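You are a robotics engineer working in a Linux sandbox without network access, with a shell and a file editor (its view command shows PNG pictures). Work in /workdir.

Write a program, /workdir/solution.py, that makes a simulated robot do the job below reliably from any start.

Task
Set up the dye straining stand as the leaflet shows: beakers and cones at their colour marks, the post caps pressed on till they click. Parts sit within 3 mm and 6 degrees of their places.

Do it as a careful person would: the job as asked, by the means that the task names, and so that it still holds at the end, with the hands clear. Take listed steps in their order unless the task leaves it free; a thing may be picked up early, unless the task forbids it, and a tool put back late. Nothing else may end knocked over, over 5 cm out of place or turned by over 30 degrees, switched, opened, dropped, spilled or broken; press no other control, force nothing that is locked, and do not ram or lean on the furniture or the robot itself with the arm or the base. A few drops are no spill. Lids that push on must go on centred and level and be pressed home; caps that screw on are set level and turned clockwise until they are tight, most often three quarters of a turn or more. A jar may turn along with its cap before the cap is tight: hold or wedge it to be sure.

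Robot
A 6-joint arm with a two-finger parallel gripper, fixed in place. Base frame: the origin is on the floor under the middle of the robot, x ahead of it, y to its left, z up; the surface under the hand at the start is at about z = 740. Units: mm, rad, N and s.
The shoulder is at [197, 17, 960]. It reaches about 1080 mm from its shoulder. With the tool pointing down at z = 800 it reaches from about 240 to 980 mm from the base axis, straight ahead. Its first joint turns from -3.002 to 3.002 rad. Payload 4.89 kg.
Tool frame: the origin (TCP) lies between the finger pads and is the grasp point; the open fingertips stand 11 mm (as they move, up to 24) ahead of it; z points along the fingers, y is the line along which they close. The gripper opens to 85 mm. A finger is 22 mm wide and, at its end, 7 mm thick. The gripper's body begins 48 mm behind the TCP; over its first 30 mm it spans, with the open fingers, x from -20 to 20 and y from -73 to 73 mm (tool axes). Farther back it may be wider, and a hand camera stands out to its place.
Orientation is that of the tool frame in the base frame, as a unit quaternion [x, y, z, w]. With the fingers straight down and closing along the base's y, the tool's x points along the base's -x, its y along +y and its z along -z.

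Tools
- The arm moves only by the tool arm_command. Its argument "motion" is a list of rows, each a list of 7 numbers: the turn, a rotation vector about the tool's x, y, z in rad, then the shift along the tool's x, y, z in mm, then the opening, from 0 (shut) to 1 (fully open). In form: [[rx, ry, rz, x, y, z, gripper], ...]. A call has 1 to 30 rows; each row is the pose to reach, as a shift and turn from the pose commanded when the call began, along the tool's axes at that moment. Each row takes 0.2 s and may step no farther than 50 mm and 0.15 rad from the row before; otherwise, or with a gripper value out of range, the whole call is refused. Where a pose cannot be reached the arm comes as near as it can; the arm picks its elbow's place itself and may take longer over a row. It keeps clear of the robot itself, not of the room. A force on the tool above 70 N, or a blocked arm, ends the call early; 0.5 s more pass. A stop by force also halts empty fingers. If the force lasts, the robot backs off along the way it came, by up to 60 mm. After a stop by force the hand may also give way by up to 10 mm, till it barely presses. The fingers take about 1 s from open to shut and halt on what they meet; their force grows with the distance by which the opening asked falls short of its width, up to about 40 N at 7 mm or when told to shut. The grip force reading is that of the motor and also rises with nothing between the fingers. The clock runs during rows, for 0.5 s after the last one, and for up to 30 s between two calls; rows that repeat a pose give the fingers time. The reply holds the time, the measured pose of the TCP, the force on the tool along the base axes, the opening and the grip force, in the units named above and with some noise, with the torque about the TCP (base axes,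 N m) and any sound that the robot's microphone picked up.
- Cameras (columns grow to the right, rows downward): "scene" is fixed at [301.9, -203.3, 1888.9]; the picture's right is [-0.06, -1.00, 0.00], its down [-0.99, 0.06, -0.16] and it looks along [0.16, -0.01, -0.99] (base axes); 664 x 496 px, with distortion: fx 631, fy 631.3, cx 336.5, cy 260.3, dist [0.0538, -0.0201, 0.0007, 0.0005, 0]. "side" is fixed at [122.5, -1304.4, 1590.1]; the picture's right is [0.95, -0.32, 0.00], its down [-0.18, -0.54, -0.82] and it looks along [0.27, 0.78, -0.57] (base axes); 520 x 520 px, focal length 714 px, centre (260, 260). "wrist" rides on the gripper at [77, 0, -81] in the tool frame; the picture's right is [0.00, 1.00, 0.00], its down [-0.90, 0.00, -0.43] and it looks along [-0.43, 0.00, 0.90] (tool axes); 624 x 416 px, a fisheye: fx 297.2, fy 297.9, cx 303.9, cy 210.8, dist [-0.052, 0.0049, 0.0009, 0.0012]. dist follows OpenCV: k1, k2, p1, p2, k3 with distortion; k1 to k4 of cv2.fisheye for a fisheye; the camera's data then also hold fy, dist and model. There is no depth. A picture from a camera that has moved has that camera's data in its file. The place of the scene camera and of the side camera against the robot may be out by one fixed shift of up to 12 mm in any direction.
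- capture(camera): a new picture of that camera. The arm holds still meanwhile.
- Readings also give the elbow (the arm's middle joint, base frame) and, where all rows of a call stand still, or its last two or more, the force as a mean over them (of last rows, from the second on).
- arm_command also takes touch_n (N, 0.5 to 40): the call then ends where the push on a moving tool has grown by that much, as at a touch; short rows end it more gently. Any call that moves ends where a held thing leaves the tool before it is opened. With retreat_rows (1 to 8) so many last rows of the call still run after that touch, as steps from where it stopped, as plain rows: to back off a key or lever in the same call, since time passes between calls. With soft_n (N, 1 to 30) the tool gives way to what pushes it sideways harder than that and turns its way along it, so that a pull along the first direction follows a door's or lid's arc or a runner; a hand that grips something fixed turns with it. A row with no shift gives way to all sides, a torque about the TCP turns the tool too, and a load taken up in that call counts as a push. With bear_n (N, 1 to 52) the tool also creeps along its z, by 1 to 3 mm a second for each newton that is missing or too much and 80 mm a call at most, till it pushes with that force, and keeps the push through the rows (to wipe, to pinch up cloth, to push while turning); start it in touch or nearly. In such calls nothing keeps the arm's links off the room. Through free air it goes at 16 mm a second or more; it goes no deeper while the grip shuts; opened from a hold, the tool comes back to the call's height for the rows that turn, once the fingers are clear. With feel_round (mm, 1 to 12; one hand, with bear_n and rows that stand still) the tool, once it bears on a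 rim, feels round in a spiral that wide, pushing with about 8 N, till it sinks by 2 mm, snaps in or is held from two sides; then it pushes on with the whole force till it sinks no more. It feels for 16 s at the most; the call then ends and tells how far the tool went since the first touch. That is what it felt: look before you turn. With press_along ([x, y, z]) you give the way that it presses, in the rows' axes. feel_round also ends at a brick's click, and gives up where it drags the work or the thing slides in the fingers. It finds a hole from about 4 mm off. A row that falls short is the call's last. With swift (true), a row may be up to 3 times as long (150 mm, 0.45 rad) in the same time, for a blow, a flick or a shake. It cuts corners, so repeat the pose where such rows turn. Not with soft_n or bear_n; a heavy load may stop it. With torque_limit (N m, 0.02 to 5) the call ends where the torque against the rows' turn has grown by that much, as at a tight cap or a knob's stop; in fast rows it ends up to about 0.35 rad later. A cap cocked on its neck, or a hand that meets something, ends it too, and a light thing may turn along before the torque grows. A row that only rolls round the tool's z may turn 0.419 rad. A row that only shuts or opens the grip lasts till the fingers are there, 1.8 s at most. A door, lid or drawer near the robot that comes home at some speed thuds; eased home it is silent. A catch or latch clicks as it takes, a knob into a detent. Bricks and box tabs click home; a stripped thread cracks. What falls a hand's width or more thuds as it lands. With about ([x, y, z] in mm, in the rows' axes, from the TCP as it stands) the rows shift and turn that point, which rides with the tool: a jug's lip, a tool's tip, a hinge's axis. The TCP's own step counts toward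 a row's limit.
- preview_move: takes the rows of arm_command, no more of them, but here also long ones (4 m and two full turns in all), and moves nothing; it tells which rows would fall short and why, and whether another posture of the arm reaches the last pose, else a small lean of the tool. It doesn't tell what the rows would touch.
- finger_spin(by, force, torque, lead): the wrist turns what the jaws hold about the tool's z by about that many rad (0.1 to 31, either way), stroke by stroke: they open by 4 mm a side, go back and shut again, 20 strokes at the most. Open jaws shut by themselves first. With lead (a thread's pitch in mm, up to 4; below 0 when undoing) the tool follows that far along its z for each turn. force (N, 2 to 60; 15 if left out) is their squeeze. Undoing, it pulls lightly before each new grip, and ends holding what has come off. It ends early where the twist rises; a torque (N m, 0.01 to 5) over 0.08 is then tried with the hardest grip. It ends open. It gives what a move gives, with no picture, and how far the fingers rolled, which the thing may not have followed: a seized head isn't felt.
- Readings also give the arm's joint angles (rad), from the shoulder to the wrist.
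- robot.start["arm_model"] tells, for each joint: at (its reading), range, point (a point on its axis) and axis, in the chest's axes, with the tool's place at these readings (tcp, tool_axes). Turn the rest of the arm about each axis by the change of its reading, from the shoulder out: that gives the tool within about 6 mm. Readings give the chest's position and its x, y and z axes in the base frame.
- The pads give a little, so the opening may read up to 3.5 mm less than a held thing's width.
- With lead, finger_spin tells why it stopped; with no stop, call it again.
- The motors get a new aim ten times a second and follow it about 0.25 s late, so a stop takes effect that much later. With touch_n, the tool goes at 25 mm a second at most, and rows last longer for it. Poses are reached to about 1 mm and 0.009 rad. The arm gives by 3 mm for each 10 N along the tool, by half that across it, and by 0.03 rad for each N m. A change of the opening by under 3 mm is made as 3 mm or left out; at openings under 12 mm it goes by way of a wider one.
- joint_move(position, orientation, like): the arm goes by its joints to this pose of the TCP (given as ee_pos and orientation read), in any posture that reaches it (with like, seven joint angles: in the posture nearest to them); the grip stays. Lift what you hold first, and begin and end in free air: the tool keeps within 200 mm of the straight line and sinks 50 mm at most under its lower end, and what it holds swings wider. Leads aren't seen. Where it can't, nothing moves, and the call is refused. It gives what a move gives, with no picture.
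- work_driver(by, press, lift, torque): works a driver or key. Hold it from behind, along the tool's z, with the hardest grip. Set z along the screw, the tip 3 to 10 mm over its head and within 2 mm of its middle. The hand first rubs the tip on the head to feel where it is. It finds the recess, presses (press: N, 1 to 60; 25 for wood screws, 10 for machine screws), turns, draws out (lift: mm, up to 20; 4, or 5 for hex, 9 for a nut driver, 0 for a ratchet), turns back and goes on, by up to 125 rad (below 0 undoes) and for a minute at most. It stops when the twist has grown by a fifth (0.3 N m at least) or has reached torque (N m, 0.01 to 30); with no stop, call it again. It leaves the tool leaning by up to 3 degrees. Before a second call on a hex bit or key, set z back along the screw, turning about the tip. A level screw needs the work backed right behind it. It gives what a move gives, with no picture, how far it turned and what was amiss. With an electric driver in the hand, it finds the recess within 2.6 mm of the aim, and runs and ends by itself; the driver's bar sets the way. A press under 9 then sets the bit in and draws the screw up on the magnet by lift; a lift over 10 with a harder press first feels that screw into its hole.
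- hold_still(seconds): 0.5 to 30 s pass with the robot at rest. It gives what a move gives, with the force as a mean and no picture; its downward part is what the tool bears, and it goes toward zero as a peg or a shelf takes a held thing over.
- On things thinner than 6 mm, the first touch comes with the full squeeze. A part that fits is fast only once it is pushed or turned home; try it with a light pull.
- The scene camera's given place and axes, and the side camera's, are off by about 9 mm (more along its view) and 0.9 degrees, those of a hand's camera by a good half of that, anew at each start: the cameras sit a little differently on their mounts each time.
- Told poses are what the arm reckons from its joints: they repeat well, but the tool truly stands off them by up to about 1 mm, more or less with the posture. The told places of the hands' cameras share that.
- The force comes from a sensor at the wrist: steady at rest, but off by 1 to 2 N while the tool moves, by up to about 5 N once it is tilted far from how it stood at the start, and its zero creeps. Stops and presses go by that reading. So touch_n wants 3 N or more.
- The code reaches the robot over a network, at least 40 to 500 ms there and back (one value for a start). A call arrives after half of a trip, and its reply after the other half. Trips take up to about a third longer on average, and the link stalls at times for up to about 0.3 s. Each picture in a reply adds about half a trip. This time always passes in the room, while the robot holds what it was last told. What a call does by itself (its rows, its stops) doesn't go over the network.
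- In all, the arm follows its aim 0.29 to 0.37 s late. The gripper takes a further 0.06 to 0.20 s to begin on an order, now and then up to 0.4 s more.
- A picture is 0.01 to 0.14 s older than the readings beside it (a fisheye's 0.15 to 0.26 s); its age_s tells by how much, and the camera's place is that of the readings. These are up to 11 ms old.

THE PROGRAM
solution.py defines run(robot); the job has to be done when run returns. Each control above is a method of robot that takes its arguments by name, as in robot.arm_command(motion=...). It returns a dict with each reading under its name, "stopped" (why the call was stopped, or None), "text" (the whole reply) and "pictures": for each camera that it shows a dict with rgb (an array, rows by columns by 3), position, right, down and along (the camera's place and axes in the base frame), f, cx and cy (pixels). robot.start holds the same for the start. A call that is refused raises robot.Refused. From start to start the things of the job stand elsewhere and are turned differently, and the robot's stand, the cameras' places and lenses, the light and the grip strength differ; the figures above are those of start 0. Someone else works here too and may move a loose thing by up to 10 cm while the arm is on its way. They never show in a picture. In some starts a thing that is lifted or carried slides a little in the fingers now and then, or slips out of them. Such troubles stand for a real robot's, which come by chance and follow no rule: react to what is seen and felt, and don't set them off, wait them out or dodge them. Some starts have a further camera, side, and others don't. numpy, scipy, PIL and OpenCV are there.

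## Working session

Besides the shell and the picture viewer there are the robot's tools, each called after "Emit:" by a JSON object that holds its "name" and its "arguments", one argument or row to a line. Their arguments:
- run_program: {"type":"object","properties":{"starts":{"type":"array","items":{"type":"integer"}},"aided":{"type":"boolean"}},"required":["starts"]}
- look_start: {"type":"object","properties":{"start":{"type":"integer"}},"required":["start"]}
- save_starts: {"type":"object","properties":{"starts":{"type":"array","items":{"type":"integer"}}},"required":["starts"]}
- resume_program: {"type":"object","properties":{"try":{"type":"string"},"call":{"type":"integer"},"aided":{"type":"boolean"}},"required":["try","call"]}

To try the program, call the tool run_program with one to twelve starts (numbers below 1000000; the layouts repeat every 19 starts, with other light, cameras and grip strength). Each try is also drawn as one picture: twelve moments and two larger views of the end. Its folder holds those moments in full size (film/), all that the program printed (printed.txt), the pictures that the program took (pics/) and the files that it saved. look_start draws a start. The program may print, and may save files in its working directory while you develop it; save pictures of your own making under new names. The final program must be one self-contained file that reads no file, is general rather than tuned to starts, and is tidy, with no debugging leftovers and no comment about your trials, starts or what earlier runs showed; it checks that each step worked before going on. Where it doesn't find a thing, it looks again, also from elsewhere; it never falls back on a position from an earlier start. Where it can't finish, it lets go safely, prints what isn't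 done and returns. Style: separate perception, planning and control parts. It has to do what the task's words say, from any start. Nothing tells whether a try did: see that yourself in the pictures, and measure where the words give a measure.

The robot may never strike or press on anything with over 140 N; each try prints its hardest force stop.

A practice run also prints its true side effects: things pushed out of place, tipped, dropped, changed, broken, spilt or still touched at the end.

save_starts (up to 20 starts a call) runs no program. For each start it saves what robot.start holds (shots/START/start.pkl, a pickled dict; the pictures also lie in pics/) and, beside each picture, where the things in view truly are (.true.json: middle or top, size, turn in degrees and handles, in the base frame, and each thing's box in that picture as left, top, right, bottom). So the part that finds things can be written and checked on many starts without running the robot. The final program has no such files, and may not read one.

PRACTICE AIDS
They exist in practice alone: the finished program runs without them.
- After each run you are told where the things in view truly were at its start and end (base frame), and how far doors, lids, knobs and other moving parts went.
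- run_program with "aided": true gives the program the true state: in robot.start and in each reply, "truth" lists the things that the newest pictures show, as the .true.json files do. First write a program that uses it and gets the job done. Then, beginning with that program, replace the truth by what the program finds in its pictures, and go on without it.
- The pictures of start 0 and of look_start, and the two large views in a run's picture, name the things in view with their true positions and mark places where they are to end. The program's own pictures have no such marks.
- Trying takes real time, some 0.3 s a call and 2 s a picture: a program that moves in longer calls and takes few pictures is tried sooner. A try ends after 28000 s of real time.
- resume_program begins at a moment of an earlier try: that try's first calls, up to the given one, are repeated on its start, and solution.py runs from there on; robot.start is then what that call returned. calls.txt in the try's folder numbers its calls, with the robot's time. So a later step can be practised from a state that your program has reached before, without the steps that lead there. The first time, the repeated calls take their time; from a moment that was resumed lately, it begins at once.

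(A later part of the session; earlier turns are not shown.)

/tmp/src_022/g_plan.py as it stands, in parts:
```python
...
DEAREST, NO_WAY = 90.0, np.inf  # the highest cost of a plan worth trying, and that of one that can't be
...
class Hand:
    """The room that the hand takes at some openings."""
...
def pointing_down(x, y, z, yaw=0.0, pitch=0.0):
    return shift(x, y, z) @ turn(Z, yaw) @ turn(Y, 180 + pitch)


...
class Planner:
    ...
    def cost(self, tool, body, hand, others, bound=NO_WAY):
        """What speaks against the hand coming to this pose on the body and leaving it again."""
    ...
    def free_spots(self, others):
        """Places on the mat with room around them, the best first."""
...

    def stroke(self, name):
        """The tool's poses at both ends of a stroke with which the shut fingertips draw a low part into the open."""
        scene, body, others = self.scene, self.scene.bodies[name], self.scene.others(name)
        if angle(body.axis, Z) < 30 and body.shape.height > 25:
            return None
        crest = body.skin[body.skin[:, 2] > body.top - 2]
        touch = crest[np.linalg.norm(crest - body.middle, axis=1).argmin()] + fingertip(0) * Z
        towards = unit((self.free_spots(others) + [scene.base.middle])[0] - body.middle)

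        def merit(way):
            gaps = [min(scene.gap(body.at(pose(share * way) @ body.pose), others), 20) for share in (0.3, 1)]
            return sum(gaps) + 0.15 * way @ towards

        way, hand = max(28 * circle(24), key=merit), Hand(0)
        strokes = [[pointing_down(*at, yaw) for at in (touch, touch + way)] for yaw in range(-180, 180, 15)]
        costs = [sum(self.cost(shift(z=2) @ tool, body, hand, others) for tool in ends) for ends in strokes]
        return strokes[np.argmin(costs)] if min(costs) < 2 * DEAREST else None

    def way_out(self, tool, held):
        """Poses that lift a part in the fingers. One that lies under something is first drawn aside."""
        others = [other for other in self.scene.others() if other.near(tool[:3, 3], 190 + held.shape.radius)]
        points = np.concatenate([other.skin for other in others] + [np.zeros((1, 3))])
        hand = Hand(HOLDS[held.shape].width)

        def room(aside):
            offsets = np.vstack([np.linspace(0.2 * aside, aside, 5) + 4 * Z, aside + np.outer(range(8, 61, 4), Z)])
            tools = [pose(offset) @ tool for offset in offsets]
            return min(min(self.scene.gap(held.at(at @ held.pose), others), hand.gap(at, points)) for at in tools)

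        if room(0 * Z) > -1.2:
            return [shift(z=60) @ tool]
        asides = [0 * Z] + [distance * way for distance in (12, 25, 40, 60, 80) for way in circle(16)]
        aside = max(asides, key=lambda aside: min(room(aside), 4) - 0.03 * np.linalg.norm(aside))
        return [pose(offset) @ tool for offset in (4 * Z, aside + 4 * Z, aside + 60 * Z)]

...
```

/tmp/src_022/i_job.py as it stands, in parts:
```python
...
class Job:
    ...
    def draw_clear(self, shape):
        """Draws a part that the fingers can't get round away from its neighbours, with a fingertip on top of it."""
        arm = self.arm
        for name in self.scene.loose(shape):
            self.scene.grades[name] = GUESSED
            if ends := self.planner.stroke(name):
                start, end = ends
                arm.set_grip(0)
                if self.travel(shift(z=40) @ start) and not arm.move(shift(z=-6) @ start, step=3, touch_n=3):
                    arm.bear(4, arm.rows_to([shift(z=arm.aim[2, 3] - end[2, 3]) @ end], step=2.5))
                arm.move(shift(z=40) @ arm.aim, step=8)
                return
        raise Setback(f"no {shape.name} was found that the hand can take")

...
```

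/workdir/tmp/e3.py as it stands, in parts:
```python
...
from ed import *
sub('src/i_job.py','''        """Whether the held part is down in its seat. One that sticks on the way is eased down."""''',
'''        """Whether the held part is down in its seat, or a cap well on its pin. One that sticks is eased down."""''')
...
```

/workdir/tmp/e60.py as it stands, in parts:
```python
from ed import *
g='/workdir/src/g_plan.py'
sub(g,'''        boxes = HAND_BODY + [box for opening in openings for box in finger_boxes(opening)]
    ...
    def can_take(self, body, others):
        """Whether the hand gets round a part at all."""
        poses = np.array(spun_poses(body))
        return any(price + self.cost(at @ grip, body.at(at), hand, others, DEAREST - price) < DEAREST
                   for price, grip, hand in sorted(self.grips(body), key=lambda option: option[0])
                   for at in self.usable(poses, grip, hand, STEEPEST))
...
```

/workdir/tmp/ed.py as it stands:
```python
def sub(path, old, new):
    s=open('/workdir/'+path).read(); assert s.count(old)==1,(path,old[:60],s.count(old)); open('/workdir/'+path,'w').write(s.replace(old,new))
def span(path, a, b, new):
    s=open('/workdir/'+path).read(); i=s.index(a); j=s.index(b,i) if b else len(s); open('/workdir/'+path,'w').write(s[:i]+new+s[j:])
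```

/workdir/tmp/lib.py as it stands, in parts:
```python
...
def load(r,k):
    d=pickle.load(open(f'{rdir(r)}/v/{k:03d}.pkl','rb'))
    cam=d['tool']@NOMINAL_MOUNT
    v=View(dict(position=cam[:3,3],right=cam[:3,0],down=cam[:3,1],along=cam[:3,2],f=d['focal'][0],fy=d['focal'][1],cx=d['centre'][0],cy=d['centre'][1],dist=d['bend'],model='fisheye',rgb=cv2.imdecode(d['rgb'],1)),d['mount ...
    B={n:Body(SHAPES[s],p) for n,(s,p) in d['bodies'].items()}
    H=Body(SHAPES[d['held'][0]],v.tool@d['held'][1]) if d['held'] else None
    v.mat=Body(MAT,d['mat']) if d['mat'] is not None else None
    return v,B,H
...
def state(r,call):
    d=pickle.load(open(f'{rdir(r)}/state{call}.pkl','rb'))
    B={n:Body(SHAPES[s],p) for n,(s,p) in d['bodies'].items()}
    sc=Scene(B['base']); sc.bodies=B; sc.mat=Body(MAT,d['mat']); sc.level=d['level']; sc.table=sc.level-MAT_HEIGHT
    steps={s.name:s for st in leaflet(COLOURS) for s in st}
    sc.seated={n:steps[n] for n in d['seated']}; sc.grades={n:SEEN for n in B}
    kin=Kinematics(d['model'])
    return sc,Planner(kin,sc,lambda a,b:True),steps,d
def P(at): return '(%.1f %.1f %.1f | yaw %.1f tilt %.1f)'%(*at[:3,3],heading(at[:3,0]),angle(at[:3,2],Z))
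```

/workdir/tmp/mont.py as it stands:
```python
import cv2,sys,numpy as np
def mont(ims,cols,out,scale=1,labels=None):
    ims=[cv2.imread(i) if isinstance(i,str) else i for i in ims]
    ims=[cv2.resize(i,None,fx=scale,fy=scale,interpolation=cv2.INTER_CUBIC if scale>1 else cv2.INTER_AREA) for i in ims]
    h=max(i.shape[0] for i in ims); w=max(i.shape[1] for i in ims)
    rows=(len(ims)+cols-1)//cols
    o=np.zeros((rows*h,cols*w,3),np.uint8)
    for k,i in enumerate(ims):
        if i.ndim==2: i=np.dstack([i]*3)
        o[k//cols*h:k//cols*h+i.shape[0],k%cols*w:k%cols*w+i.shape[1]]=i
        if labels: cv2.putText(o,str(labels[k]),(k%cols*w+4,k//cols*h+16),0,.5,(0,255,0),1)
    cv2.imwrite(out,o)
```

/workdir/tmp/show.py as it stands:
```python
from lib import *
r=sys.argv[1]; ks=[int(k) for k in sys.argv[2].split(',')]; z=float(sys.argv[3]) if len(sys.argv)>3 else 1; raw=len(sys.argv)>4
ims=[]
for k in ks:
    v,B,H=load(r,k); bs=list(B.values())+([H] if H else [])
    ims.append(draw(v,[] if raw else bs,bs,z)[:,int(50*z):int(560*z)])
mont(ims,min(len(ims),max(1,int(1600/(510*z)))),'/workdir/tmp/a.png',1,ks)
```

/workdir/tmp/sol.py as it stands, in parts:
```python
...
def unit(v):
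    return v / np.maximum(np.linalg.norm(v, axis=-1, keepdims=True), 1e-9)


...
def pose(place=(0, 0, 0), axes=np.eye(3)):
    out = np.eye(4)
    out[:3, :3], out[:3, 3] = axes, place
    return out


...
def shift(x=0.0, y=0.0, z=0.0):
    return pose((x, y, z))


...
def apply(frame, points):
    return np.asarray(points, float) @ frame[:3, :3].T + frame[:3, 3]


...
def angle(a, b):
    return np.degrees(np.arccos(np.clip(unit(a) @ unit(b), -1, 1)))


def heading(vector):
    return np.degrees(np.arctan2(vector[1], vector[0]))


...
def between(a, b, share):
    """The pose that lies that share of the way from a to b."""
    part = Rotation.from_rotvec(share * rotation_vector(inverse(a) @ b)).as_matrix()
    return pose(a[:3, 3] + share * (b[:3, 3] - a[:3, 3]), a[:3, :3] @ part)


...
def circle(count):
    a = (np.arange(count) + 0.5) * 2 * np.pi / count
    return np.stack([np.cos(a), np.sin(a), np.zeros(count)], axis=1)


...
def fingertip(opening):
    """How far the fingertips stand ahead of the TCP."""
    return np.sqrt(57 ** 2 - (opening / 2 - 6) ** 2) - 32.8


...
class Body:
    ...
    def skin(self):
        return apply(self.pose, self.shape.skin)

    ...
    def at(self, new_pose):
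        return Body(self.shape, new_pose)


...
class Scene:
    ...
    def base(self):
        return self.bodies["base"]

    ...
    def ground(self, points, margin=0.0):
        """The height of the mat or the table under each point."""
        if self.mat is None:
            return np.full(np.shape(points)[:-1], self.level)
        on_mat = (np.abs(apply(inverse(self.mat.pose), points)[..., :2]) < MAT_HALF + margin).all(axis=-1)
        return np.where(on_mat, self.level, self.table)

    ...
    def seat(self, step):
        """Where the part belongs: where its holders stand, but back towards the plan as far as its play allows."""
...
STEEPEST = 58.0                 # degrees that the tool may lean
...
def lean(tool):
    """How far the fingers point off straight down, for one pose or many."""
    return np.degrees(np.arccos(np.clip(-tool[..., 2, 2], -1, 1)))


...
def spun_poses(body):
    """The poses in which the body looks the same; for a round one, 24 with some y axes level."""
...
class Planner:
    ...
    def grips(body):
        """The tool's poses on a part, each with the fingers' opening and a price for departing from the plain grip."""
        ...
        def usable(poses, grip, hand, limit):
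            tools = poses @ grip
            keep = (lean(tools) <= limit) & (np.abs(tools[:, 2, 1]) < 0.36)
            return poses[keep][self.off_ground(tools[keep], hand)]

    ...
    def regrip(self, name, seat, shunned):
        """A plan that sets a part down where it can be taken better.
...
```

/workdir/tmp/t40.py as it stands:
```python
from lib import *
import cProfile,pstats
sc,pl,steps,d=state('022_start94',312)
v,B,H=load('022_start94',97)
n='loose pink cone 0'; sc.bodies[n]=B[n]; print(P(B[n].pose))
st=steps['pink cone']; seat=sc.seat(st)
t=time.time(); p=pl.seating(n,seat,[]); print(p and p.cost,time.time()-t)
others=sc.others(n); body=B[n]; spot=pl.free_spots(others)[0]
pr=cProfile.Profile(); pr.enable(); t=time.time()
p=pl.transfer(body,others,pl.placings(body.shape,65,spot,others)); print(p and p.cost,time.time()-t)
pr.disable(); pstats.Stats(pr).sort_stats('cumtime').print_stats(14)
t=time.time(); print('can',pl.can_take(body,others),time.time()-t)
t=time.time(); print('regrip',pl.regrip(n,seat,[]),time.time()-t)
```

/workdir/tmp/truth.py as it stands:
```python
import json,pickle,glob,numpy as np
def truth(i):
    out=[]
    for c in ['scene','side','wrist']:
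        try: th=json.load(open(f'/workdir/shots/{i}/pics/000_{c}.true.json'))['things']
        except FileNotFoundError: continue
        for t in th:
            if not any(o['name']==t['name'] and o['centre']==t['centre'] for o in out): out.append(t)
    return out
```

```bash
cd /workdir/tmp; sed -i "s#g='/workdir/src/g_plan.py'#g='src/g_plan.py'#" e60.py; python3 e60.py; cat > e61.py <<'E'
from ed import *
g='src/g_plan.py'
span(g,'''    def stroke(self, name):''','''    def way_out(''','''    def escapes(self, body, others):
        """Level shifts that would bring a part into the open, the best first."""
        scene, out = self.scene, []
        towards = unit((self.free_spots(others) + [scene.base.middle])[0] - body.middle)
        tight = min(scene.gap(body, others), 3)
        for way in circle(24):
            clash = 0.0
            for distance in range(9, 127, 9):
                moved = body.at(pose(distance * way) @ body.pose)
                if scene.ground(moved.middle) != scene.ground(body.middle):
                    break
                gap = min(scene.gap(moved, others), 22)
                clash = max(clash, tight - gap)
                out.append((gap - 3 * clash - 0.03 * distance + 3 * way @ towards, distance * way))
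        return [offset for _, offset in sorted(out, key=lambda option: -option[0])]

    def stroke(self, name):
        """The tool's poses at both ends of a stroke with which the shut fingertips draw a low part into the open.

        A round part rolls under them, so they go twice as far across it, and it must not get past their edge.
        """
        body, others, hand = self.scene.bodies[name], self.scene.others(name), Hand(0)
        if angle(body.axis, Z) < 30 and body.shape.height > 25:
            return None
        crest = body.skin[body.skin[:, 2] > body.top - 2]
        touch = crest[np.linalg.norm(crest - body.middle, axis=1).argmin()] + fingertip(0) * Z
        rolls = not body.shape.symmetry and 30 < angle(body.axis, Z) < 150
        across = unit(np.cross(Z, body.axis)) if rolls else 0 * X
        for offset in [offset for offset in self.escapes(body, others) if abs(offset @ across) < 19][:25]:
            rolled = (offset @ across) * across
            starts = [pointing_down(*touch - rolled / 2, yaw) for yaw in range(-180, 180, 15)]
            strokes = [(start, pose(offset + rolled) @ start) for start in starts if abs(rolled @ start[:3, 1]) < 12]
            costs = [max(self.cost(shift(z=2) @ between(*ends, share), body, hand, others) for share in (0, 0.5, 1))
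                     for ends in strokes]
            if min(costs) < DEAREST:
                return strokes[np.argmin(costs)]
        return None

''')
E
python3 e61.py; cat >> t40.py <<'E'
t=time.time(); r=pl.stroke(n); print('stroke',r and (P(r[0]),r[1][:3,3]-r[0][:3,3]),time.time()-t)
sc,pl,steps,d=state('022_start87',123)
for k in (32,36,40,44):
    v,B,H=load('022_start87',k)
    n='loose post 0'; sc.bodies[n]=B[n]; print(k,P(B[n].pose)); pl.arm_costs={}
    t=time.time(); print('can',pl.can_take(B[n],sc.others(n)),time.time()-t)
    t=time.time(); r=pl.stroke(n); print('stroke',r and (P(r[0]),r[1][:3,3]-r[0][:3,3]),time.time()-t)
E
python3 t40.py 2>&1 | cut -c1-150 | grep -v "^ \|^$"; sed -n 100,160p ../runs/022_start87/dev.txt | grep look | cut -c1-30 | tr '\n' ' '
```

```text
(600.2 -434.4 752.0 | yaw 70.1 tilt 65.0)
None 3.2736055850982666
None 21.84688138961792
can False 17.64685821533203
regrip None 16.67224931716919
stroke ('(591.8 -387.1 829.0 | yaw 90.0 tilt 180.0)', array([-23.96,   7.8 ,   0.  ])) 0.5565283298492432
32 (497.4 -100.7 759.0 | yaw -93.8 tilt 90.0)
can True 0.2906970977783203
stroke ('(431.1 -115.2 793.9 | yaw 105.0 tilt 180.0)', array([17.85, -2.35,  0.  ])) 0.5879306793212891
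36 (521.2 -89.5 759.2 | yaw 100.8 tilt 90.0)
can True 1.4593214988708496
stroke None 7.062450408935547
40 (386.4 -120.3 759.3 | yaw -79.7 tilt 90.0)
can False 4.506446599960327
stroke ('(453.5 -110.2 794.2 | yaw 165.0 tilt 180.0)', array([-108.09,   44.77,    0.  ])) 0.6522769927978516
44 (470.3 -103.9 759.0 | yaw 101.5 tilt 90.0)
can True 0.1716461181640625
stroke ('(403.2 -114.0 793.9 | yaw 135.0 tilt 180.0)', array([-57.12,  43.83,   0.  ])) 0.6821882724761963
   look 31 t=207 aim-view [ 0.    look 32 t=300 aim-view [-0.    look 33 t=307 aim-view [ 0.    look 34 t=311 aim-view [-0.    look 35 t=316 aim-view [ 0.    look 36 t=415 aim-view [ 0.    look 37 t=421 aim-view [ 0.    look 38 t=426 aim-view [-0.    look 39 t=430 aim-view [ 1.    look 40 t=525 aim-view [ 0.    look 41 t=532 aim-view [0.4    look 42 t=536 aim-view [-0.    look 43 t=541 aim-view [0.1    look 44 t=649 aim-view [-0.    look 45 t=656 aim-view [ 0.    look 46 t=660 aim-view [-0.    look 47 t=665 aim-view [ 0.    look 48 t=764 aim-view [-0.    look 49 t=770 aim-view [0.4    look 50 t=775 aim-view [-0.    look 51 t=780 aim-view [ 0.    look 52 t=809 aim-view [ 0. 
```

```bash
cd /workdir/tmp; python3 show.py 022_start87 32,36,40,44 1.3; cat > t41.py <<'E'
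from lib import *
sc,pl,steps,d=state('022_start87',123)
for k in (32,36,44):
    v,B,H=load('022_start87',k)
    n='loose post 0'; sc.bodies[n]=body=B[n]; print(k,P(B[n].pose)); pl.arm_costs={}; others=sc.others(n)
    poses=np.array(spun_poses(body))
    r=[(price+pl.cost(at@grip,body.at(at),hand,others,DEAREST-price),price,lean(at@grip),apply(grip,fingertip(22)*Z)[2],hand.opening) for price,grip,hand in pl.grips(body) for at in pl.usable(poses,grip,hand,STEEPEST)]
    r=sorted(x for x in r if x[0]<DEAREST); print(len(r),np.array(r[:4]))
    t=time.time(); p=pl.regrip(n,sc.seat(steps['second post']),[]); print('regrip',p and p.cost,time.time()-t)
    print(np.array(pl.escapes(body,others)[:25])[:,:2].round().tolist())
E
python3 t41.py
```

```text
32 (497.4 -100.7 759.0 | yaw -93.8 tilt 90.0)
500 [[  6.22   5.4    0.01 103.    36.  ]
 [  6.27   6.     0.01 105.    36.  ]
 [  6.62   5.4    0.01 103.    36.  ]
 [  6.67   6.     0.01 105.    36.  ]]
regrip 6.63327705039993 11.167661428451538
[[18.0, -2.0], [8.0, -3.0], [-86.0, 66.0], [9.0, -1.0], [-83.0, 34.0], [-93.0, 71.0], [-91.0, 38.0], [-100.0, 77.0], [-80.0, 11.0], [-100.0, 41.0], [7.0, -5.0], [-89.0, 12.0], [-108.0, 45.0], [-98.0, 13.0], [-116.0, 48.0], [27.0, 4.0], [-107.0, 14.0], [27.0, -4.0], [18.0, 2.0], [9.0, 1.0], [-116.0, 15.0], [-125.0, 16.0], [-79.0, 60.0], [-7.0, -5.0], [-5.0, -7.0]]
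36 (521.2 -89.5 759.2 | yaw 100.8 tilt 90.0)
144 [[ 29.    12.4    0.69 103.    29.  ]
 [ 29.01  11.2    6.04  98.11  29.  ]
 [ 29.41  11.2    6.04  98.11  29.  ]
 [ 29.44  12.4    0.69 103.    29.  ]]
regrip 29.421026829052558 14.407687664031982
[[-108.0, 45.0], [-116.0, 48.0], [-107.0, 14.0], [-116.0, 15.0], [-125.0, 16.0], [-100.0, 41.0], [-98.0, 13.0], [-89.0, -12.0], [-125.0, -16.0], [-116.0, -15.0], [-107.0, -14.0], [-11.0, -14.0], [-98.0, -13.0], [-21.0, -16.0], [-79.0, 60.0], [-9.0, 71.0], [66.0, 86.0], [34.0, 83.0], [1.0, -9.0], [3.0, -8.0], [-49.0, 64.0], [-1.0, -9.0], [-28.0, 67.0], [-14.0, -11.0], [5.0, 7.0]]
44 (470.3 -103.9 759.0 | yaw 101.5 tilt 90.0)
476 [[ 4.53  4.05  0.11 80.   36.  ]
 [ 4.92  4.05  0.11 80.   36.  ]
 [ 5.78  3.45  0.11 82.   36.  ]
 [ 5.85  4.05  6.   79.14 36.  ]]
regrip 5.461252982671986 10.63811469078064
[[-57.0, 44.0], [-64.0, 49.0], [-55.0, 71.0], [-71.0, 55.0], [-60.0, 79.0], [-79.0, 60.0], [-66.0, 86.0], [-86.0, 66.0], [-58.0, 24.0], [-71.0, 93.0], [-93.0, 71.0], [-67.0, 28.0], [-77.0, 100.0], [-71.0, 9.0], [-100.0, 77.0], [-75.0, 31.0], [-80.0, 11.0], [-83.0, 34.0], [-89.0, 12.0], [-91.0, 38.0], [-98.0, 13.0], [-100.0, 41.0], [-62.0, 8.0], [-49.0, 64.0], [-50.0, 21.0]]
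```

View /workdir/tmp/a.png

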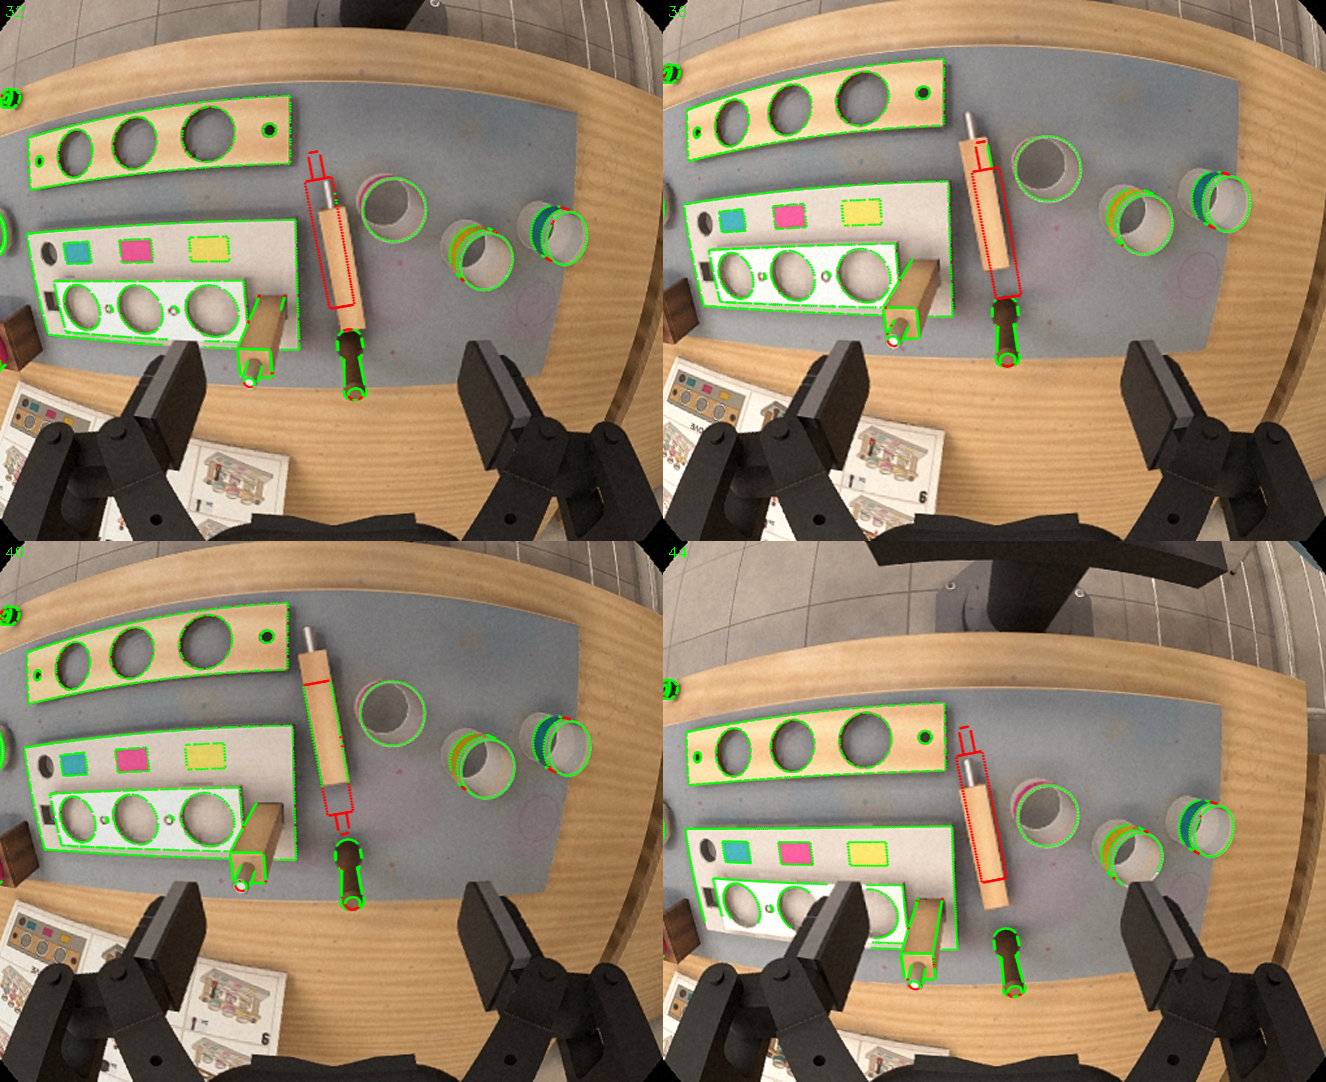

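```bash
cd /workdir/runs/022_start87; sed -n 98,112p dev.txt | cut -c1-200; sed -n 120,150p calls.txt | cut -c1-260; grep -c preview calls.txt; wc -l calls.txt
```

```text
    seated first post [-0.22  0.05 -0.  ] rel [-0.05 -0.22 -0.  ]
    seated first post [-0.7  -0.   -0.01] rel [-0.05 -0.92 -0.02]
STEP second post t=189 real=414 call=123
    misfit [312.08 -61.94  90.65]
  plan loose post 0 REGRIP (497.4 -100.7 759.0 | yaw 86.2 tilt 90.0) lean 0/0 yaw 10/-90 open 36
   look 31 t=207 aim-view [ 0.05  0.07 -0.41] 0.31
  REVIEW moved loose pink beaker 0 [-53.88   3.84  -0.04]
  stayed True sup 0.92
    misfit [312.08 -61.94  90.65]
  STROKE loose post 0 ('(431.1 -115.2 793.9 | yaw 165.0 tilt 180.0)', array([25.87, 10.72,  0.  ]))
   send 16 {'touch_n': 3} NOT short [-1.    0.28 -6.91] F [-1.6 -0.3  1.9] op 0.0 stopped in row 16: TOUCH
   send 11 {'bear_n': 4} ok short [ 1.16 -0.21  0.  ] F [-2.5 -0.9  3.4] op 0.0 
   look 32 t=300 aim-view [-0.24 -0.57 -0.04] 0.35
  locate loose post 0 True (521.0 -89.8 759.2 | yaw 100.7 tilt 90.0) moved [23.65 10.84  0.2 ] sup 0.75
   look 33 t=307 aim-view [ 0.38 -0.22  0.75] 0.29
120 185.6 s arm_command
121 187.7 s arm_command
122 189.4 s arm_command
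123 189.8 s capture
124 203.0 s preview_move
125 203.6 s preview_move
126 203.8 s preview_move
127 204.0 s preview_move
128 204.1 s preview_move
129 206.6 s arm_command
130 207.0 s capture
131 220.6 s preview_move
132 236.5 s preview_move
133 236.7 s preview_move
134 236.9 s preview_move
135 237.1 s preview_move
136 237.3 s preview_move
137 237.5 s preview_move
138 250.6 s preview_move
139 280.7 s preview_move
140 280.9 s preview_move
141 281.1 s preview_move
142 281.3 s preview_move
143 281.4 s preview_move
144 281.6 s preview_move
145 281.7 s preview_move
146 281.9 s preview_move
147 282.0 s preview_move
148 282.1 s preview_move
149 282.3 s preview_move
150 282.4 s preview_move
412
790 calls.txt
```

```bash
cd /workdir/tmp; cat > t41.py <<'E'
from lib import *
sc,pl,steps,d=state('022_start87',123)
for k in (32,36,44):
    v,B,H=load('022_start87',k)
    n='loose post 0'; sc.bodies.update(B); body=B[n]; print(k,P(B[n].pose)); pl.arm_costs={}; others=sc.others(n)
    t=time.time(); p=pl.regrip(n,sc.seat(steps['second post']),[]); print('regrip',p and p.cost,time.time()-t)
    print(np.array(pl.escapes(body,others)[:25])[:,:2].round().tolist())
    t=time.time(); r=pl.stroke(n); print('stroke',r and (P(r[0]),r[1][:3,3]-r[0][:3,3]),time.time()-t)
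E
python3 t41.py
```

```text
32 (497.4 -100.7 759.0 | yaw -93.8 tilt 90.0)
regrip None 4.773016452789307
[[8.0, 3.0], [7.0, 5.0], [17.0, 7.0], [9.0, 1.0], [18.0, 2.0], [5.0, 7.0], [-9.0, 1.0], [3.0, 8.0], [9.0, -1.0], [-8.0, 3.0], [14.0, 11.0], [1.0, 9.0], [-9.0, -1.0], [-7.0, 5.0], [-1.0, 9.0], [-5.0, 7.0], [-18.0, 2.0], [-3.0, 8.0], [8.0, -3.0], [18.0, -2.0], [-8.0, -3.0], [-18.0, -2.0], [25.0, 10.0], [11.0, 14.0], [21.0, 16.0]]
stroke ('(431.1 -115.2 793.9 | yaw 150.0 tilt 180.0)', array([8.31, 3.44, 0.  ])) 0.5703105926513672
36 (521.2 -89.5 759.2 | yaw 100.8 tilt 90.0)
regrip None 5.212678670883179
[[-7.0, -5.0], [-25.0, -10.0], [-17.0, -7.0], [-5.0, -7.0], [-8.0, -3.0], [-3.0, -8.0], [-14.0, -11.0], [-33.0, -14.0], [-9.0, -1.0], [-18.0, -2.0], [-1.0, -9.0], [-27.0, -4.0], [-9.0, 1.0], [-36.0, -5.0], [-45.0, -6.0], [-8.0, 3.0], [1.0, -9.0], [-11.0, -14.0], [-21.0, -16.0], [-54.0, -7.0], [-7.0, 5.0], [-125.0, -16.0], [-62.0, -8.0], [-18.0, 2.0], [-42.0, -17.0]]
stroke ('(454.9 -104.2 794.0 | yaw 165.0 tilt 180.0)', array([-7.14, -5.48,  0.  ])) 0.525933027267456
44 (470.3 -103.9 759.0 | yaw 101.5 tilt 90.0)
regrip None 5.484070777893066
[[8.0, 3.0], [27.0, 4.0], [18.0, 2.0], [36.0, 5.0], [45.0, 6.0], [7.0, 5.0], [17.0, 7.0], [9.0, 1.0], [5.0, 7.0], [25.0, 10.0], [3.0, 8.0], [18.0, -2.0], [9.0, -1.0], [-8.0, 3.0], [14.0, 11.0], [-9.0, 1.0], [33.0, 14.0], [1.0, 9.0], [-7.0, 5.0], [-1.0, 9.0], [27.0, -4.0], [-5.0, 7.0], [-18.0, 2.0], [-3.0, 8.0], [-77.0, 100.0]]
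stroke ('(403.2 -114.0 793.9 | yaw 105.0 tilt 180.0)', array([8.31, 3.44, 0.  ])) 0.6794683933258057
```

```bash
cd /workdir/tmp; cat > e62.py <<'E'
from ed import *
g='src/g_plan.py'
span(g,'''    def escapes(self, body, others):''','''    def stroke(self, name):''','''    def escapes(self, body, others):
        """Level shifts that would bring a part to where the hand gets round it from above, the best first."""
        scene, poses, plain, out = self.scene, np.array(spun_poses(body)), {}, []
        for _, grip, hand in sorted(self.grips(body), key=lambda option: option[0]):
            for tool in self.usable(poses, grip, hand, 5) @ grip:
                plain.setdefault((round(grip[2, 3] / 15), round(grip[0, 3] / 30), heading(tool[:3, 1]) // 30),
                                 (tool, hand))
        points = np.concatenate([other.skin for other in others])
        tight = min(scene.gap(body, others), 3)
        for way in circle(24):
            clash = 0.0
            for distance in range(9, 127, 9):
                moved = body.at(pose(distance * way) @ body.pose)
                gap = min(scene.gap(moved, others), 20)
                clash = max(clash, tight - gap)
                if clash > 6 or scene.ground(moved.middle) != scene.ground(body.middle):
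                    break
                room = max((hand.gap(pose(distance * way) @ tool, points) for tool, hand in plain.values()), default=0)
                out.append((min(room, 10) + 0.2 * gap - 2 * clash - 0.03 * distance, distance * way))
        return [offset for _, offset in sorted(out, key=lambda option: -option[0])]

''')
E
python3 e62.py; python3 t41.py;  python3 t40.py 2>&1 | cut -c1-150 | grep -v "^ \|^$" | head -6
```

```text
32 (497.4 -100.7 759.0 | yaw -93.8 tilt 90.0)
regrip None 5.01675820350647
[[-116.0, -15.0], [-125.0, -16.0], [-107.0, -14.0], [-45.0, 6.0], [-125.0, 16.0], [-42.0, 17.0], [9.0, 1.0], [7.0, 5.0], [27.0, 36.0], [-9.0, 1.0], [17.0, 7.0], [-9.0, -1.0], [-8.0, 3.0], [-18.0, 2.0], [-50.0, 21.0], [18.0, 2.0], [-80.0, 11.0], [-58.0, 24.0], [8.0, 3.0], [-50.0, 38.0], [-8.0, -3.0], [8.0, -3.0], [-5.0, -7.0], [-57.0, 44.0], [-67.0, 28.0]]
stroke ('(431.1 -115.2 793.9 | yaw 120.0 tilt 180.0)', array([-116.  ,  -15.27,    0.  ])) 3.0856966972351074
36 (521.2 -89.5 759.2 | yaw 100.8 tilt 90.0)
regrip None 5.3776350021362305
[[4.0, 27.0], [-7.0, -5.0], [-125.0, -16.0], [-5.0, -7.0], [-3.0, -8.0], [-16.0, 21.0], [-1.0, -9.0], [-14.0, -11.0], [-9.0, -1.0], [-8.0, -3.0], [-71.0, 9.0], [-33.0, -14.0], [-11.0, -14.0], [-25.0, -10.0], [-100.0, 77.0], [-75.0, 31.0], [-80.0, 11.0], [1.0, -9.0], [-93.0, 71.0], [10.0, 25.0], [-17.0, -7.0], [12.0, 89.0], [-83.0, 34.0], [-89.0, 12.0], [-54.0, -7.0]]
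stroke ('(454.9 -104.2 794.0 | yaw 165.0 tilt 180.0)', array([ 3.52, 26.77,  0.  ])) 2.7516627311706543
44 (470.3 -103.9 759.0 | yaw 101.5 tilt 90.0)
regrip None 5.441118478775024
[[-89.0, -12.0], [-98.0, -13.0], [-80.0, -11.0], [-71.0, 93.0], [-77.0, 100.0], [-98.0, 13.0], [-100.0, 77.0], [-100.0, 41.0], [-29.0, 22.0], [-8.0, 3.0], [-16.0, 21.0], [-66.0, 86.0], [-89.0, 12.0], [-42.0, 17.0], [-22.0, 29.0], [-7.0, 5.0], [-18.0, 2.0], [-50.0, 21.0], [-93.0, 71.0], [-5.0, 7.0], [-27.0, 36.0], [-17.0, 7.0], [18.0, 2.0], [-36.0, 27.0], [17.0, 7.0]]
stroke ('(403.2 -114.0 793.9 | yaw 120.0 tilt 180.0)', array([-89.23, -11.75,   0.  ])) 3.044840097427368
(600.2 -434.4 752.0 | yaw 70.1 tilt 65.0)
None 3.0508742332458496
None 20.194839000701904
can False 17.011587381362915
regrip None 16.966138124465942
stroke ('(594.6 -386.2 829.0 | yaw 60.0 tilt 180.0)', array([-33.28,  -2.69,   0.  ])) 3.583019971847534
```

```bash
cd /workdir/tmp; cat > e63.py <<'E'
from ed import *
g='src/g_plan.py'
sub(g,'''        tight = min(scene.gap(body, others), 3)
''','''        tight, ground = min(scene.gap(body, others), 3), scene.ground(body.skin).mean()
''')
sub(g,'''scene.ground(moved.middle) != scene.ground(body.middle):''','''abs(scene.ground(moved.skin).mean() - ground) > 2:''')
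sub('src/i_job.py','''@ end], step=2.5))''','''@ end], step=5))''')
E
python3 e63.py; python3 t41.py | grep -v "^\[\["; python3 lint.py; cd ..; mv drops.txt drops.022; ./build.sh; echo /workdir/runs/022_start94/state312.pkl > resume.txt
```

```text
32 (497.4 -100.7 759.0 | yaw -93.8 tilt 90.0)
regrip None 5.342409372329712
stroke ('(431.1 -115.2 793.9 | yaw 105.0 tilt 180.0)', array([-44.62,   5.87,   0.  ])) 2.951449155807495
36 (521.2 -89.5 759.2 | yaw 100.8 tilt 90.0)
regrip None 5.3968822956085205
stroke ('(454.9 -104.2 794.0 | yaw 165.0 tilt 180.0)', array([ 3.52, 26.77,  0.  ])) 2.7667744159698486
44 (470.3 -103.9 759.0 | yaw 101.5 tilt 90.0)
regrip None 5.762497663497925
stroke ('(403.2 -114.0 793.9 | yaw -135.0 tilt 180.0)', array([-28.56,  21.92,   0.  ])) 2.9689278602600098
2408 solution.py
```

Emit:
{"name": "resume_program", "arguments": {
  "try": "022_start94",
  "call": 312,
  "aided": true
}}

```text
start 94: the program ran to its end; ended at 1044 s after 187 calls; force stops 0; side effects: none; picture: runs/023_start94/film.png
truly, at the start (base frame, mm): stand base middle [580.0, -190.0, 765.0], turned -90.0 degrees; well plate middle [431.0, 173.0, 755.0], turned -118.0 degrees; bridge middle [445.0, -190.0, 755.0], turned -90.0 degrees; square post middle [650.0, 190.0, 816.0], turned -90.0 degrees; square post middle [650.0, 110.0, 816.0], turned -90.0 degrees; yellow beaker middle [558.0, 106.0, 778.0], turned -89.0 degrees; yellow filter cone middle [645.0, -569.0, 789.0], turned -90.0 degrees; mesh sieve middle [455.0, -386.0, 759.0], turned -122.0 degrees; pink beaker middle [545.0, 31.0, 778.0], turned -90.0 degrees; pink filter cone middle [645.0, -421.0, 789.0], turned -90.0 degrees; mesh sieve middle [560.0, -457.0, 759.0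], turned -55.0 degrees; teal beaker middle [589.0, 239.0, 778.0], turned -122.0 degrees; teal filter cone middle [645.0, -495.0, 789.0], turned -90.0 degrees; mesh sieve middle [551.0, -569.0, 759.0], turned -117.0 degrees; pestle middle [635.0, 60.0, 795.0], turned -47.0 degrees; post cap middle [424.0, -476.0, 758.0], turned -62.0 degrees
truly, at the end (base frame, mm): stand base middle [580.0, -190.0, 765.0], turned -90.0 degrees; well plate middle [598.0, -190.0, 777.0], turned 90.0 degrees; bridge middle [599.0, -191.0, 872.0], turned -90.0 degrees; square post middle [599.0, -318.0, 822.0], turned -90.0 degrees; square post middle [598.0, -62.0, 822.0], turned -90.0 degrees; yellow beaker middle [598.0, -117.0, 800.0], turned -179.0 degrees; yellow filter cone middle [599.0, -116.0, 860.0], turned -76.0 degrees; mesh sieve middle [599.0, -116.0, 895.0], turned -91.0 degrees; pink beaker middle [598.0, -191.0, 800.0], turned -106.0 degrees; pink filter cone middle [599.0, -190.0, 860.0], turned 98.0 degrees; mesh sieve middle [598.0, -190.0, 895.0], turned -83.0 degrees; teal beaker middle [598.0, -264.0, 800.0], turned 162.0 degrees; teal filter cone middle [599.0, -265.0, 860.0], turned -90.0 degrees; mesh sieve middle [599.0, -264.0, 895.0], turned -132.0 degrees; pestle middle [545.0, -308.0, 801.0], turned -47.0 degrees; post cap middle [599.0, -62.0, 888.0], turned -82.0 degrees
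The stand is set up.
```

```bash
cd /workdir; grep -n "STROKE\|study\|plan \|SETBACK\|STEP\|bear" runs/023_start94/dev.txt | head -30| cut -c1-200; echo /workdir/runs/022_start87/state123.pkl > resume.txt
```

```text
1:STEP pink cone t=634 real=1070 call=0
3:  plan loose pink cone 0 final (570.0 -403.3 748.4 | yaw -90.0 tilt 0.4) lean 0/0 yaw -90/-45 open 70
9:  study loose pink cone 0 True (599.8 -434.4 751.9 | yaw 51.7 tilt 65.0) moved [-0.22  0.26  0.13] sup 0.64 TRUE pink filter cone err [-0.77  0.36 -1.51] tilt 65
11:  STROKE loose pink cone 0 ('(588.6 -387.8 828.5 | yaw 60.0 tilt 180.0)', array([-34.71,  -7.75,   0.  ]))
13:   send 8 {'bear_n': 4} ok short [0.12 0.57 1.4 ] F [-0.1 -0.4  3.4] op 0.0 
19:  study loose pink cone 0 True (594.4 -437.6 752.0 | yaw 77.5 tilt 65.0) moved [-0.56  0.06  0.14] sup 0.61 TRUE pink filter cone err [-1.04  0.59 -1.45] tilt 65
21:  plan loose pink cone 0 REGRIP (594.4 -437.6 752.0 | yaw -92.7 tilt 65.0) lean 14/1 yaw -66/-150 open 70
39:  study loose pink cone 0 True (501.0 134.6 751.8 | yaw -141.4 tilt 65.0) moved [-0.83  0.25 -0.  ] sup 0.64 TRUE pink filter cone err [-0.87  1.25 -1.6 ] tilt 65
41:  plan loose pink cone 0 final (501.0 134.6 751.8 | yaw 30.0 tilt 65.0) lean 53/12 yaw 30/-45 open 70
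72:STEP teal cone t=843 real=1425 call=81
74:  plan loose teal cone 0 final (644.5 -494.0 754.2 | yaw -45.0 tilt 0.0) lean 0/0 yaw -45/-45 open 70
106:STEP sieve for the yellow cone t=880 real=1507 call=100
110:  plan loose sieve 0 final (454.3 -385.4 748.3 | yaw -60.0 tilt 0.0) lean 0/0 yaw -60/-30 open 70
141:STEP sieve for the pink cone t=917 real=1581 call=120
144:  plan loose sieve 2 final (558.0 -459.9 748.3 | yaw -15.0 tilt 0.0) lean 0/0 yaw -15/-45 open 70
175:STEP sieve for the teal cone t=955 real=1647 call=140
177:  plan loose sieve 1 final (550.6 -568.3 748.3 | yaw -30.0 tilt 0.0) lean 0/0 yaw -30/-45 open 70
208:STEP pestle t=992 real=1717 call=159
210:  plan loose pestle 0 final (633.6 61.0 748.3 | yaw 0.0 tilt 0.0) lean 6/6 yaw -0/0 open 32
```

Emit:
{"name": "resume_program", "arguments": {
  "try": "022_start87",
  "call": 123,
  "aided": true
}}

```text
start 87: the program ran to its end; ended at 1082 s after 639 calls; force stops 0; side effects: none; picture: runs/024_start87/film.png
truly, at the start (base frame, mm): stand base middle [480.0, -290.0, 765.0], turned -90.0 degrees; well plate middle [345.0, 15.0, 755.0], turned -90.0 degrees; bridge middle [345.0, -290.0, 755.0], turned -90.0 degrees; square post middle [550.0, 90.0, 816.0], turned -90.0 degrees; square post middle [550.0, 10.0, 816.0], turned -90.0 degrees; yellow beaker middle [445.0, 13.0, 778.0], turned -90.0 degrees; yellow filter cone middle [545.0, -669.0, 789.0], turned -90.0 degrees; mesh sieve middle [415.0, -510.0, 759.0], turned 3.0 degrees; pink beaker middle [460.0, -69.0, 778.0], turned -159.0 degrees; pink filter cone middle [545.0, -521.0, 789.0], turned -90.0 degrees; mesh sieve middle [456.0, -652.0, 759.0], turned -69.0 degrees; teal beaker middle [423.0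, 92.0, 778.0], turned -99.0 degrees; teal filter cone middle [545.0, -595.0, 789.0], turned -90.0 degrees; mesh sieve middle [347.0, -699.0, 759.0], turned 30.0 degrees; pestle middle [540.0, -93.0, 795.0], turned 90.0 degrees; post cap middle [259.0, -483.0, 749.0], turned -30.0 degrees
truly, at the end (base frame, mm): stand base middle [480.0, -290.0, 765.0], turned -90.0 degrees; well plate middle [498.0, -290.0, 777.0], turned -90.0 degrees; bridge middle [498.0, -291.0, 872.0], turned -90.0 degrees; square post middle [498.0, -162.0, 822.0], turned -90.0 degrees; square post middle [498.0, -418.0, 822.0], turned 0.0 degrees; yellow beaker middle [498.0, -216.0, 800.0], turned -136.0 degrees; yellow filter cone middle [498.0, -217.0, 860.0], turned -75.0 degrees; mesh sieve middle [498.0, -216.0, 895.0], turned 18.0 degrees; pink beaker middle [498.0, -290.0, 800.0], turned -177.0 degrees; pink filter cone middle [499.0, -290.0, 860.0], turned -75.0 degrees; mesh sieve middle [499.0, -290.0, 895.0], turned -99.0 degrees; teal beaker middle [498.0, -364.0, 800.0], turned -160.0 degrees; teal filter cone middle [499.0, -365.0, 860.0], turned -90.0 degrees; mesh sieve middle [499.0, -364.0, 895.0], turned 45.0 degrees; pestle middle [444.0, -408.0, 801.0], turned 149.0 degrees; post cap middle [499.0, -418.0, 888.0], turned 39.0 degrees
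The stand is set up.
```

```bash
cd /workdir; grep -n "STROKE\|study\|plan \|SETBACK\|STEP\|bear\|snap" runs/024_start87/dev.txt | head -48| cut -c1-190
```

```text
1:STEP second post t=189 real=172 call=0
5:  study loose post 0 True (497.3 -100.6 759.2 | yaw 100.8 tilt 90.0) moved [-0.06 -0.06  0.16] sup 0.76 TRUE square post err [ 1.46  1.09 -0.81] tilt 90
7:  plan loose post 0 REGRIP (497.3 -100.6 759.2 | yaw -79.2 tilt 90.0) lean 0/0 yaw 11/-90 open 36
12:  STROKE loose post 0 ('(431.0 -115.3 794.1 | yaw 105.0 tilt 180.0)', array([-44.62,   5.87,   0.  ]))
14:   send 10 {'bear_n': 4} ok short [-0.12  0.71  0.  ] F [ 1.9 -0.6  3.6] op 0.0 
20:  study loose post 0 True (465.8 -98.2 759.2 | yaw 100.5 tilt 90.0) moved [ 0.06 -0.9  -0.94] sup 0.79 TRUE square post err [ 0.89  0.59 -0.83] tilt 90
22:  plan loose post 0 REGRIP (465.8 -98.2 759.2 | yaw -79.5 tilt 90.0) lean 1/0 yaw 10/-90 open 36
41:  study loose post 0 True (552.7 -55.5 759.9 | yaw -179.8 tilt 90.0) moved [-0.82  0.3  -1.23] sup 0.78 TRUE square post err [ 1.4   0.48 -0.15] tilt 90
43:  plan loose post 0 REGRIP (552.7 -55.5 759.9 | yaw 0.2 tilt 90.0) lean 54/36 yaw 84/-0 open 36
62:  study loose post 0 True (551.5 90.2 748.1 | yaw 0.1 tilt 0.0) moved [ 0.32  0.14 -0.06] sup 0.83 TRUE square post err [ 0.46  0.23 -0.92] tilt 0
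64:  plan loose post 0 final (551.5 90.2 748.1 | yaw 0.1 tilt 0.0) lean 0/0 yaw 0/-90 open 36
94:STEP yellow beaker t=435 real=600 call=181
96:  plan loose yellow beaker 0 final (445.5 13.4 748.2 | yaw -15.0 tilt 0.0) lean 0/0 yaw -15/-60 open 62
127:STEP pink beaker t=470 real=657 call=222
129:  plan loose pink beaker 0 final (406.7 -64.5 748.1 | yaw -30.0 tilt 0.0) lean 0/0 yaw -30/-45 open 62
160:STEP teal beaker t=507 real=719 call=264
162:  plan loose teal beaker 0 final (423.4 92.2 748.2 | yaw -0.0 tilt 0.0) lean 0/0 yaw -0/-60 open 62
193:STEP bridge t=547 real=787 call=307
195:  plan loose bridge 0 final (346.1 -289.6 748.1 | yaw -89.9 tilt 0.0) lean 0/0 yaw -90/-90 open 72
227:STEP first cap t=580 real=853 call=329
231:  study loose cap 0 True (260.4 -482.4 757.1 | yaw 177.2 tilt 180.0) moved [-0.15  0.19  0.02] sup 0.82 TRUE post cap err [ 1.42  0.62 -0.9 ] tilt 180
235:  study loose cap 1 True (346.3 -619.6 748.2 | yaw -0.0 tilt 0.0) moved [-0.31  0.16  0.03] sup 0.89 TRUE mesh sieve err [-0.66 79.43 -1.84] tilt 0
238:  plan loose cap 1 final (346.3 -619.6 748.2 | yaw -75.0 tilt 0.0) lean 0/0 yaw -75/-0 open 36
265:   send 8 {'bear_n': 34} ok short [-1.   1.4  1.9] F [-0.8  2.2 32.2] op 0.0 heard: snap
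270:STEP second cap t=669 real=987 call=376
272:  plan loose cap 0 REGRIP (260.4 -482.4 757.1 | yaw 105.0 tilt 180.0) lean 54/36 yaw -75/30 open 36
290:  study loose cap 0 True (523.1 84.8 759.1 | yaw -59.4 tilt 90.0) moved [ 0.04 -0.04  0.15] sup 0.91 TRUE post cap err [ 0.82  0.35 -0.92] tilt 88
292:  plan loose cap 0 REGRIP (523.1 84.8 759.1 | yaw 30.6 tilt 90.0) lean 54/36 yaw 31/-0 open 36
311:  study loose cap 0 True (531.4 90.7 748.1 | yaw -0.0 tilt 0.0) moved [-0.    0.25  0.01] sup 0.87 TRUE post cap err [ 1.35  0.73 -0.86] tilt 0
313:  plan loose cap 0 final (531.4 90.7 748.1 | yaw -0.0 tilt 0.0) lean 0/0 yaw -0/-90 open 36
339:   send 10 {'touch_n': 4} NOT short [ 0.02 -0.5  -5.97] F [-0.5 -0.1  2. ] op 0.0 heard: snap stopped in row 10: TOUCH
340:   send 8 {'bear_n': 34} ok short [-0.7  1.6  0.5] F [-1.3  1.6 35.3] op 0.0 
345:STEP yellow cone t=828 real=1234 call=491
347:  plan loose yellow cone 0 final (546.4 -668.3 754.1 | yaw -60.0 tilt 0.0) lean 0/0 yaw -60/-45 open 70
378:STEP pink cone t=866 real=1307 call=512
380:  plan loose pink cone 0 final (546.4 -520.2 754.2 | yaw -60.0 tilt 0.0) lean 0/0 yaw -60/-45 open 70
411:STEP teal cone t=902 real=1378 call=533
413:  plan loose teal cone 0 final (546.5 -594.1 754.2 | yaw -60.0 tilt 0.0) lean 0/0 yaw -60/-60 open 70
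444:STEP sieve for the yellow cone t=934 real=1443 call=552
448:  plan loose sieve 0 final (416.4 -509.3 748.2 | yaw -60.0 tilt 0.0) lean 0/0 yaw -60/-45 open 70
479:STEP sieve for the pink cone t=967 real=1505 call=572
482:  plan loose sieve 2 final (457.6 -651.4 748.1 | yaw -15.0 tilt 0.0) lean 0/0 yaw -15/-45 open 70
513:STEP sieve for the teal cone t=1001 real=1564 call=592
515:  plan loose sieve 1 final (348.7 -698.4 748.1 | yaw -75.0 tilt 0.0) lean 0/0 yaw -75/-60 open 70
546:STEP pestle t=1035 real=1626 call=611
548:  plan loose pestle 0 final (540.7 -92.1 748.2 | yaw -60.0 tilt 0.0) lean 6/6 yaw -60/-0 open 32
```

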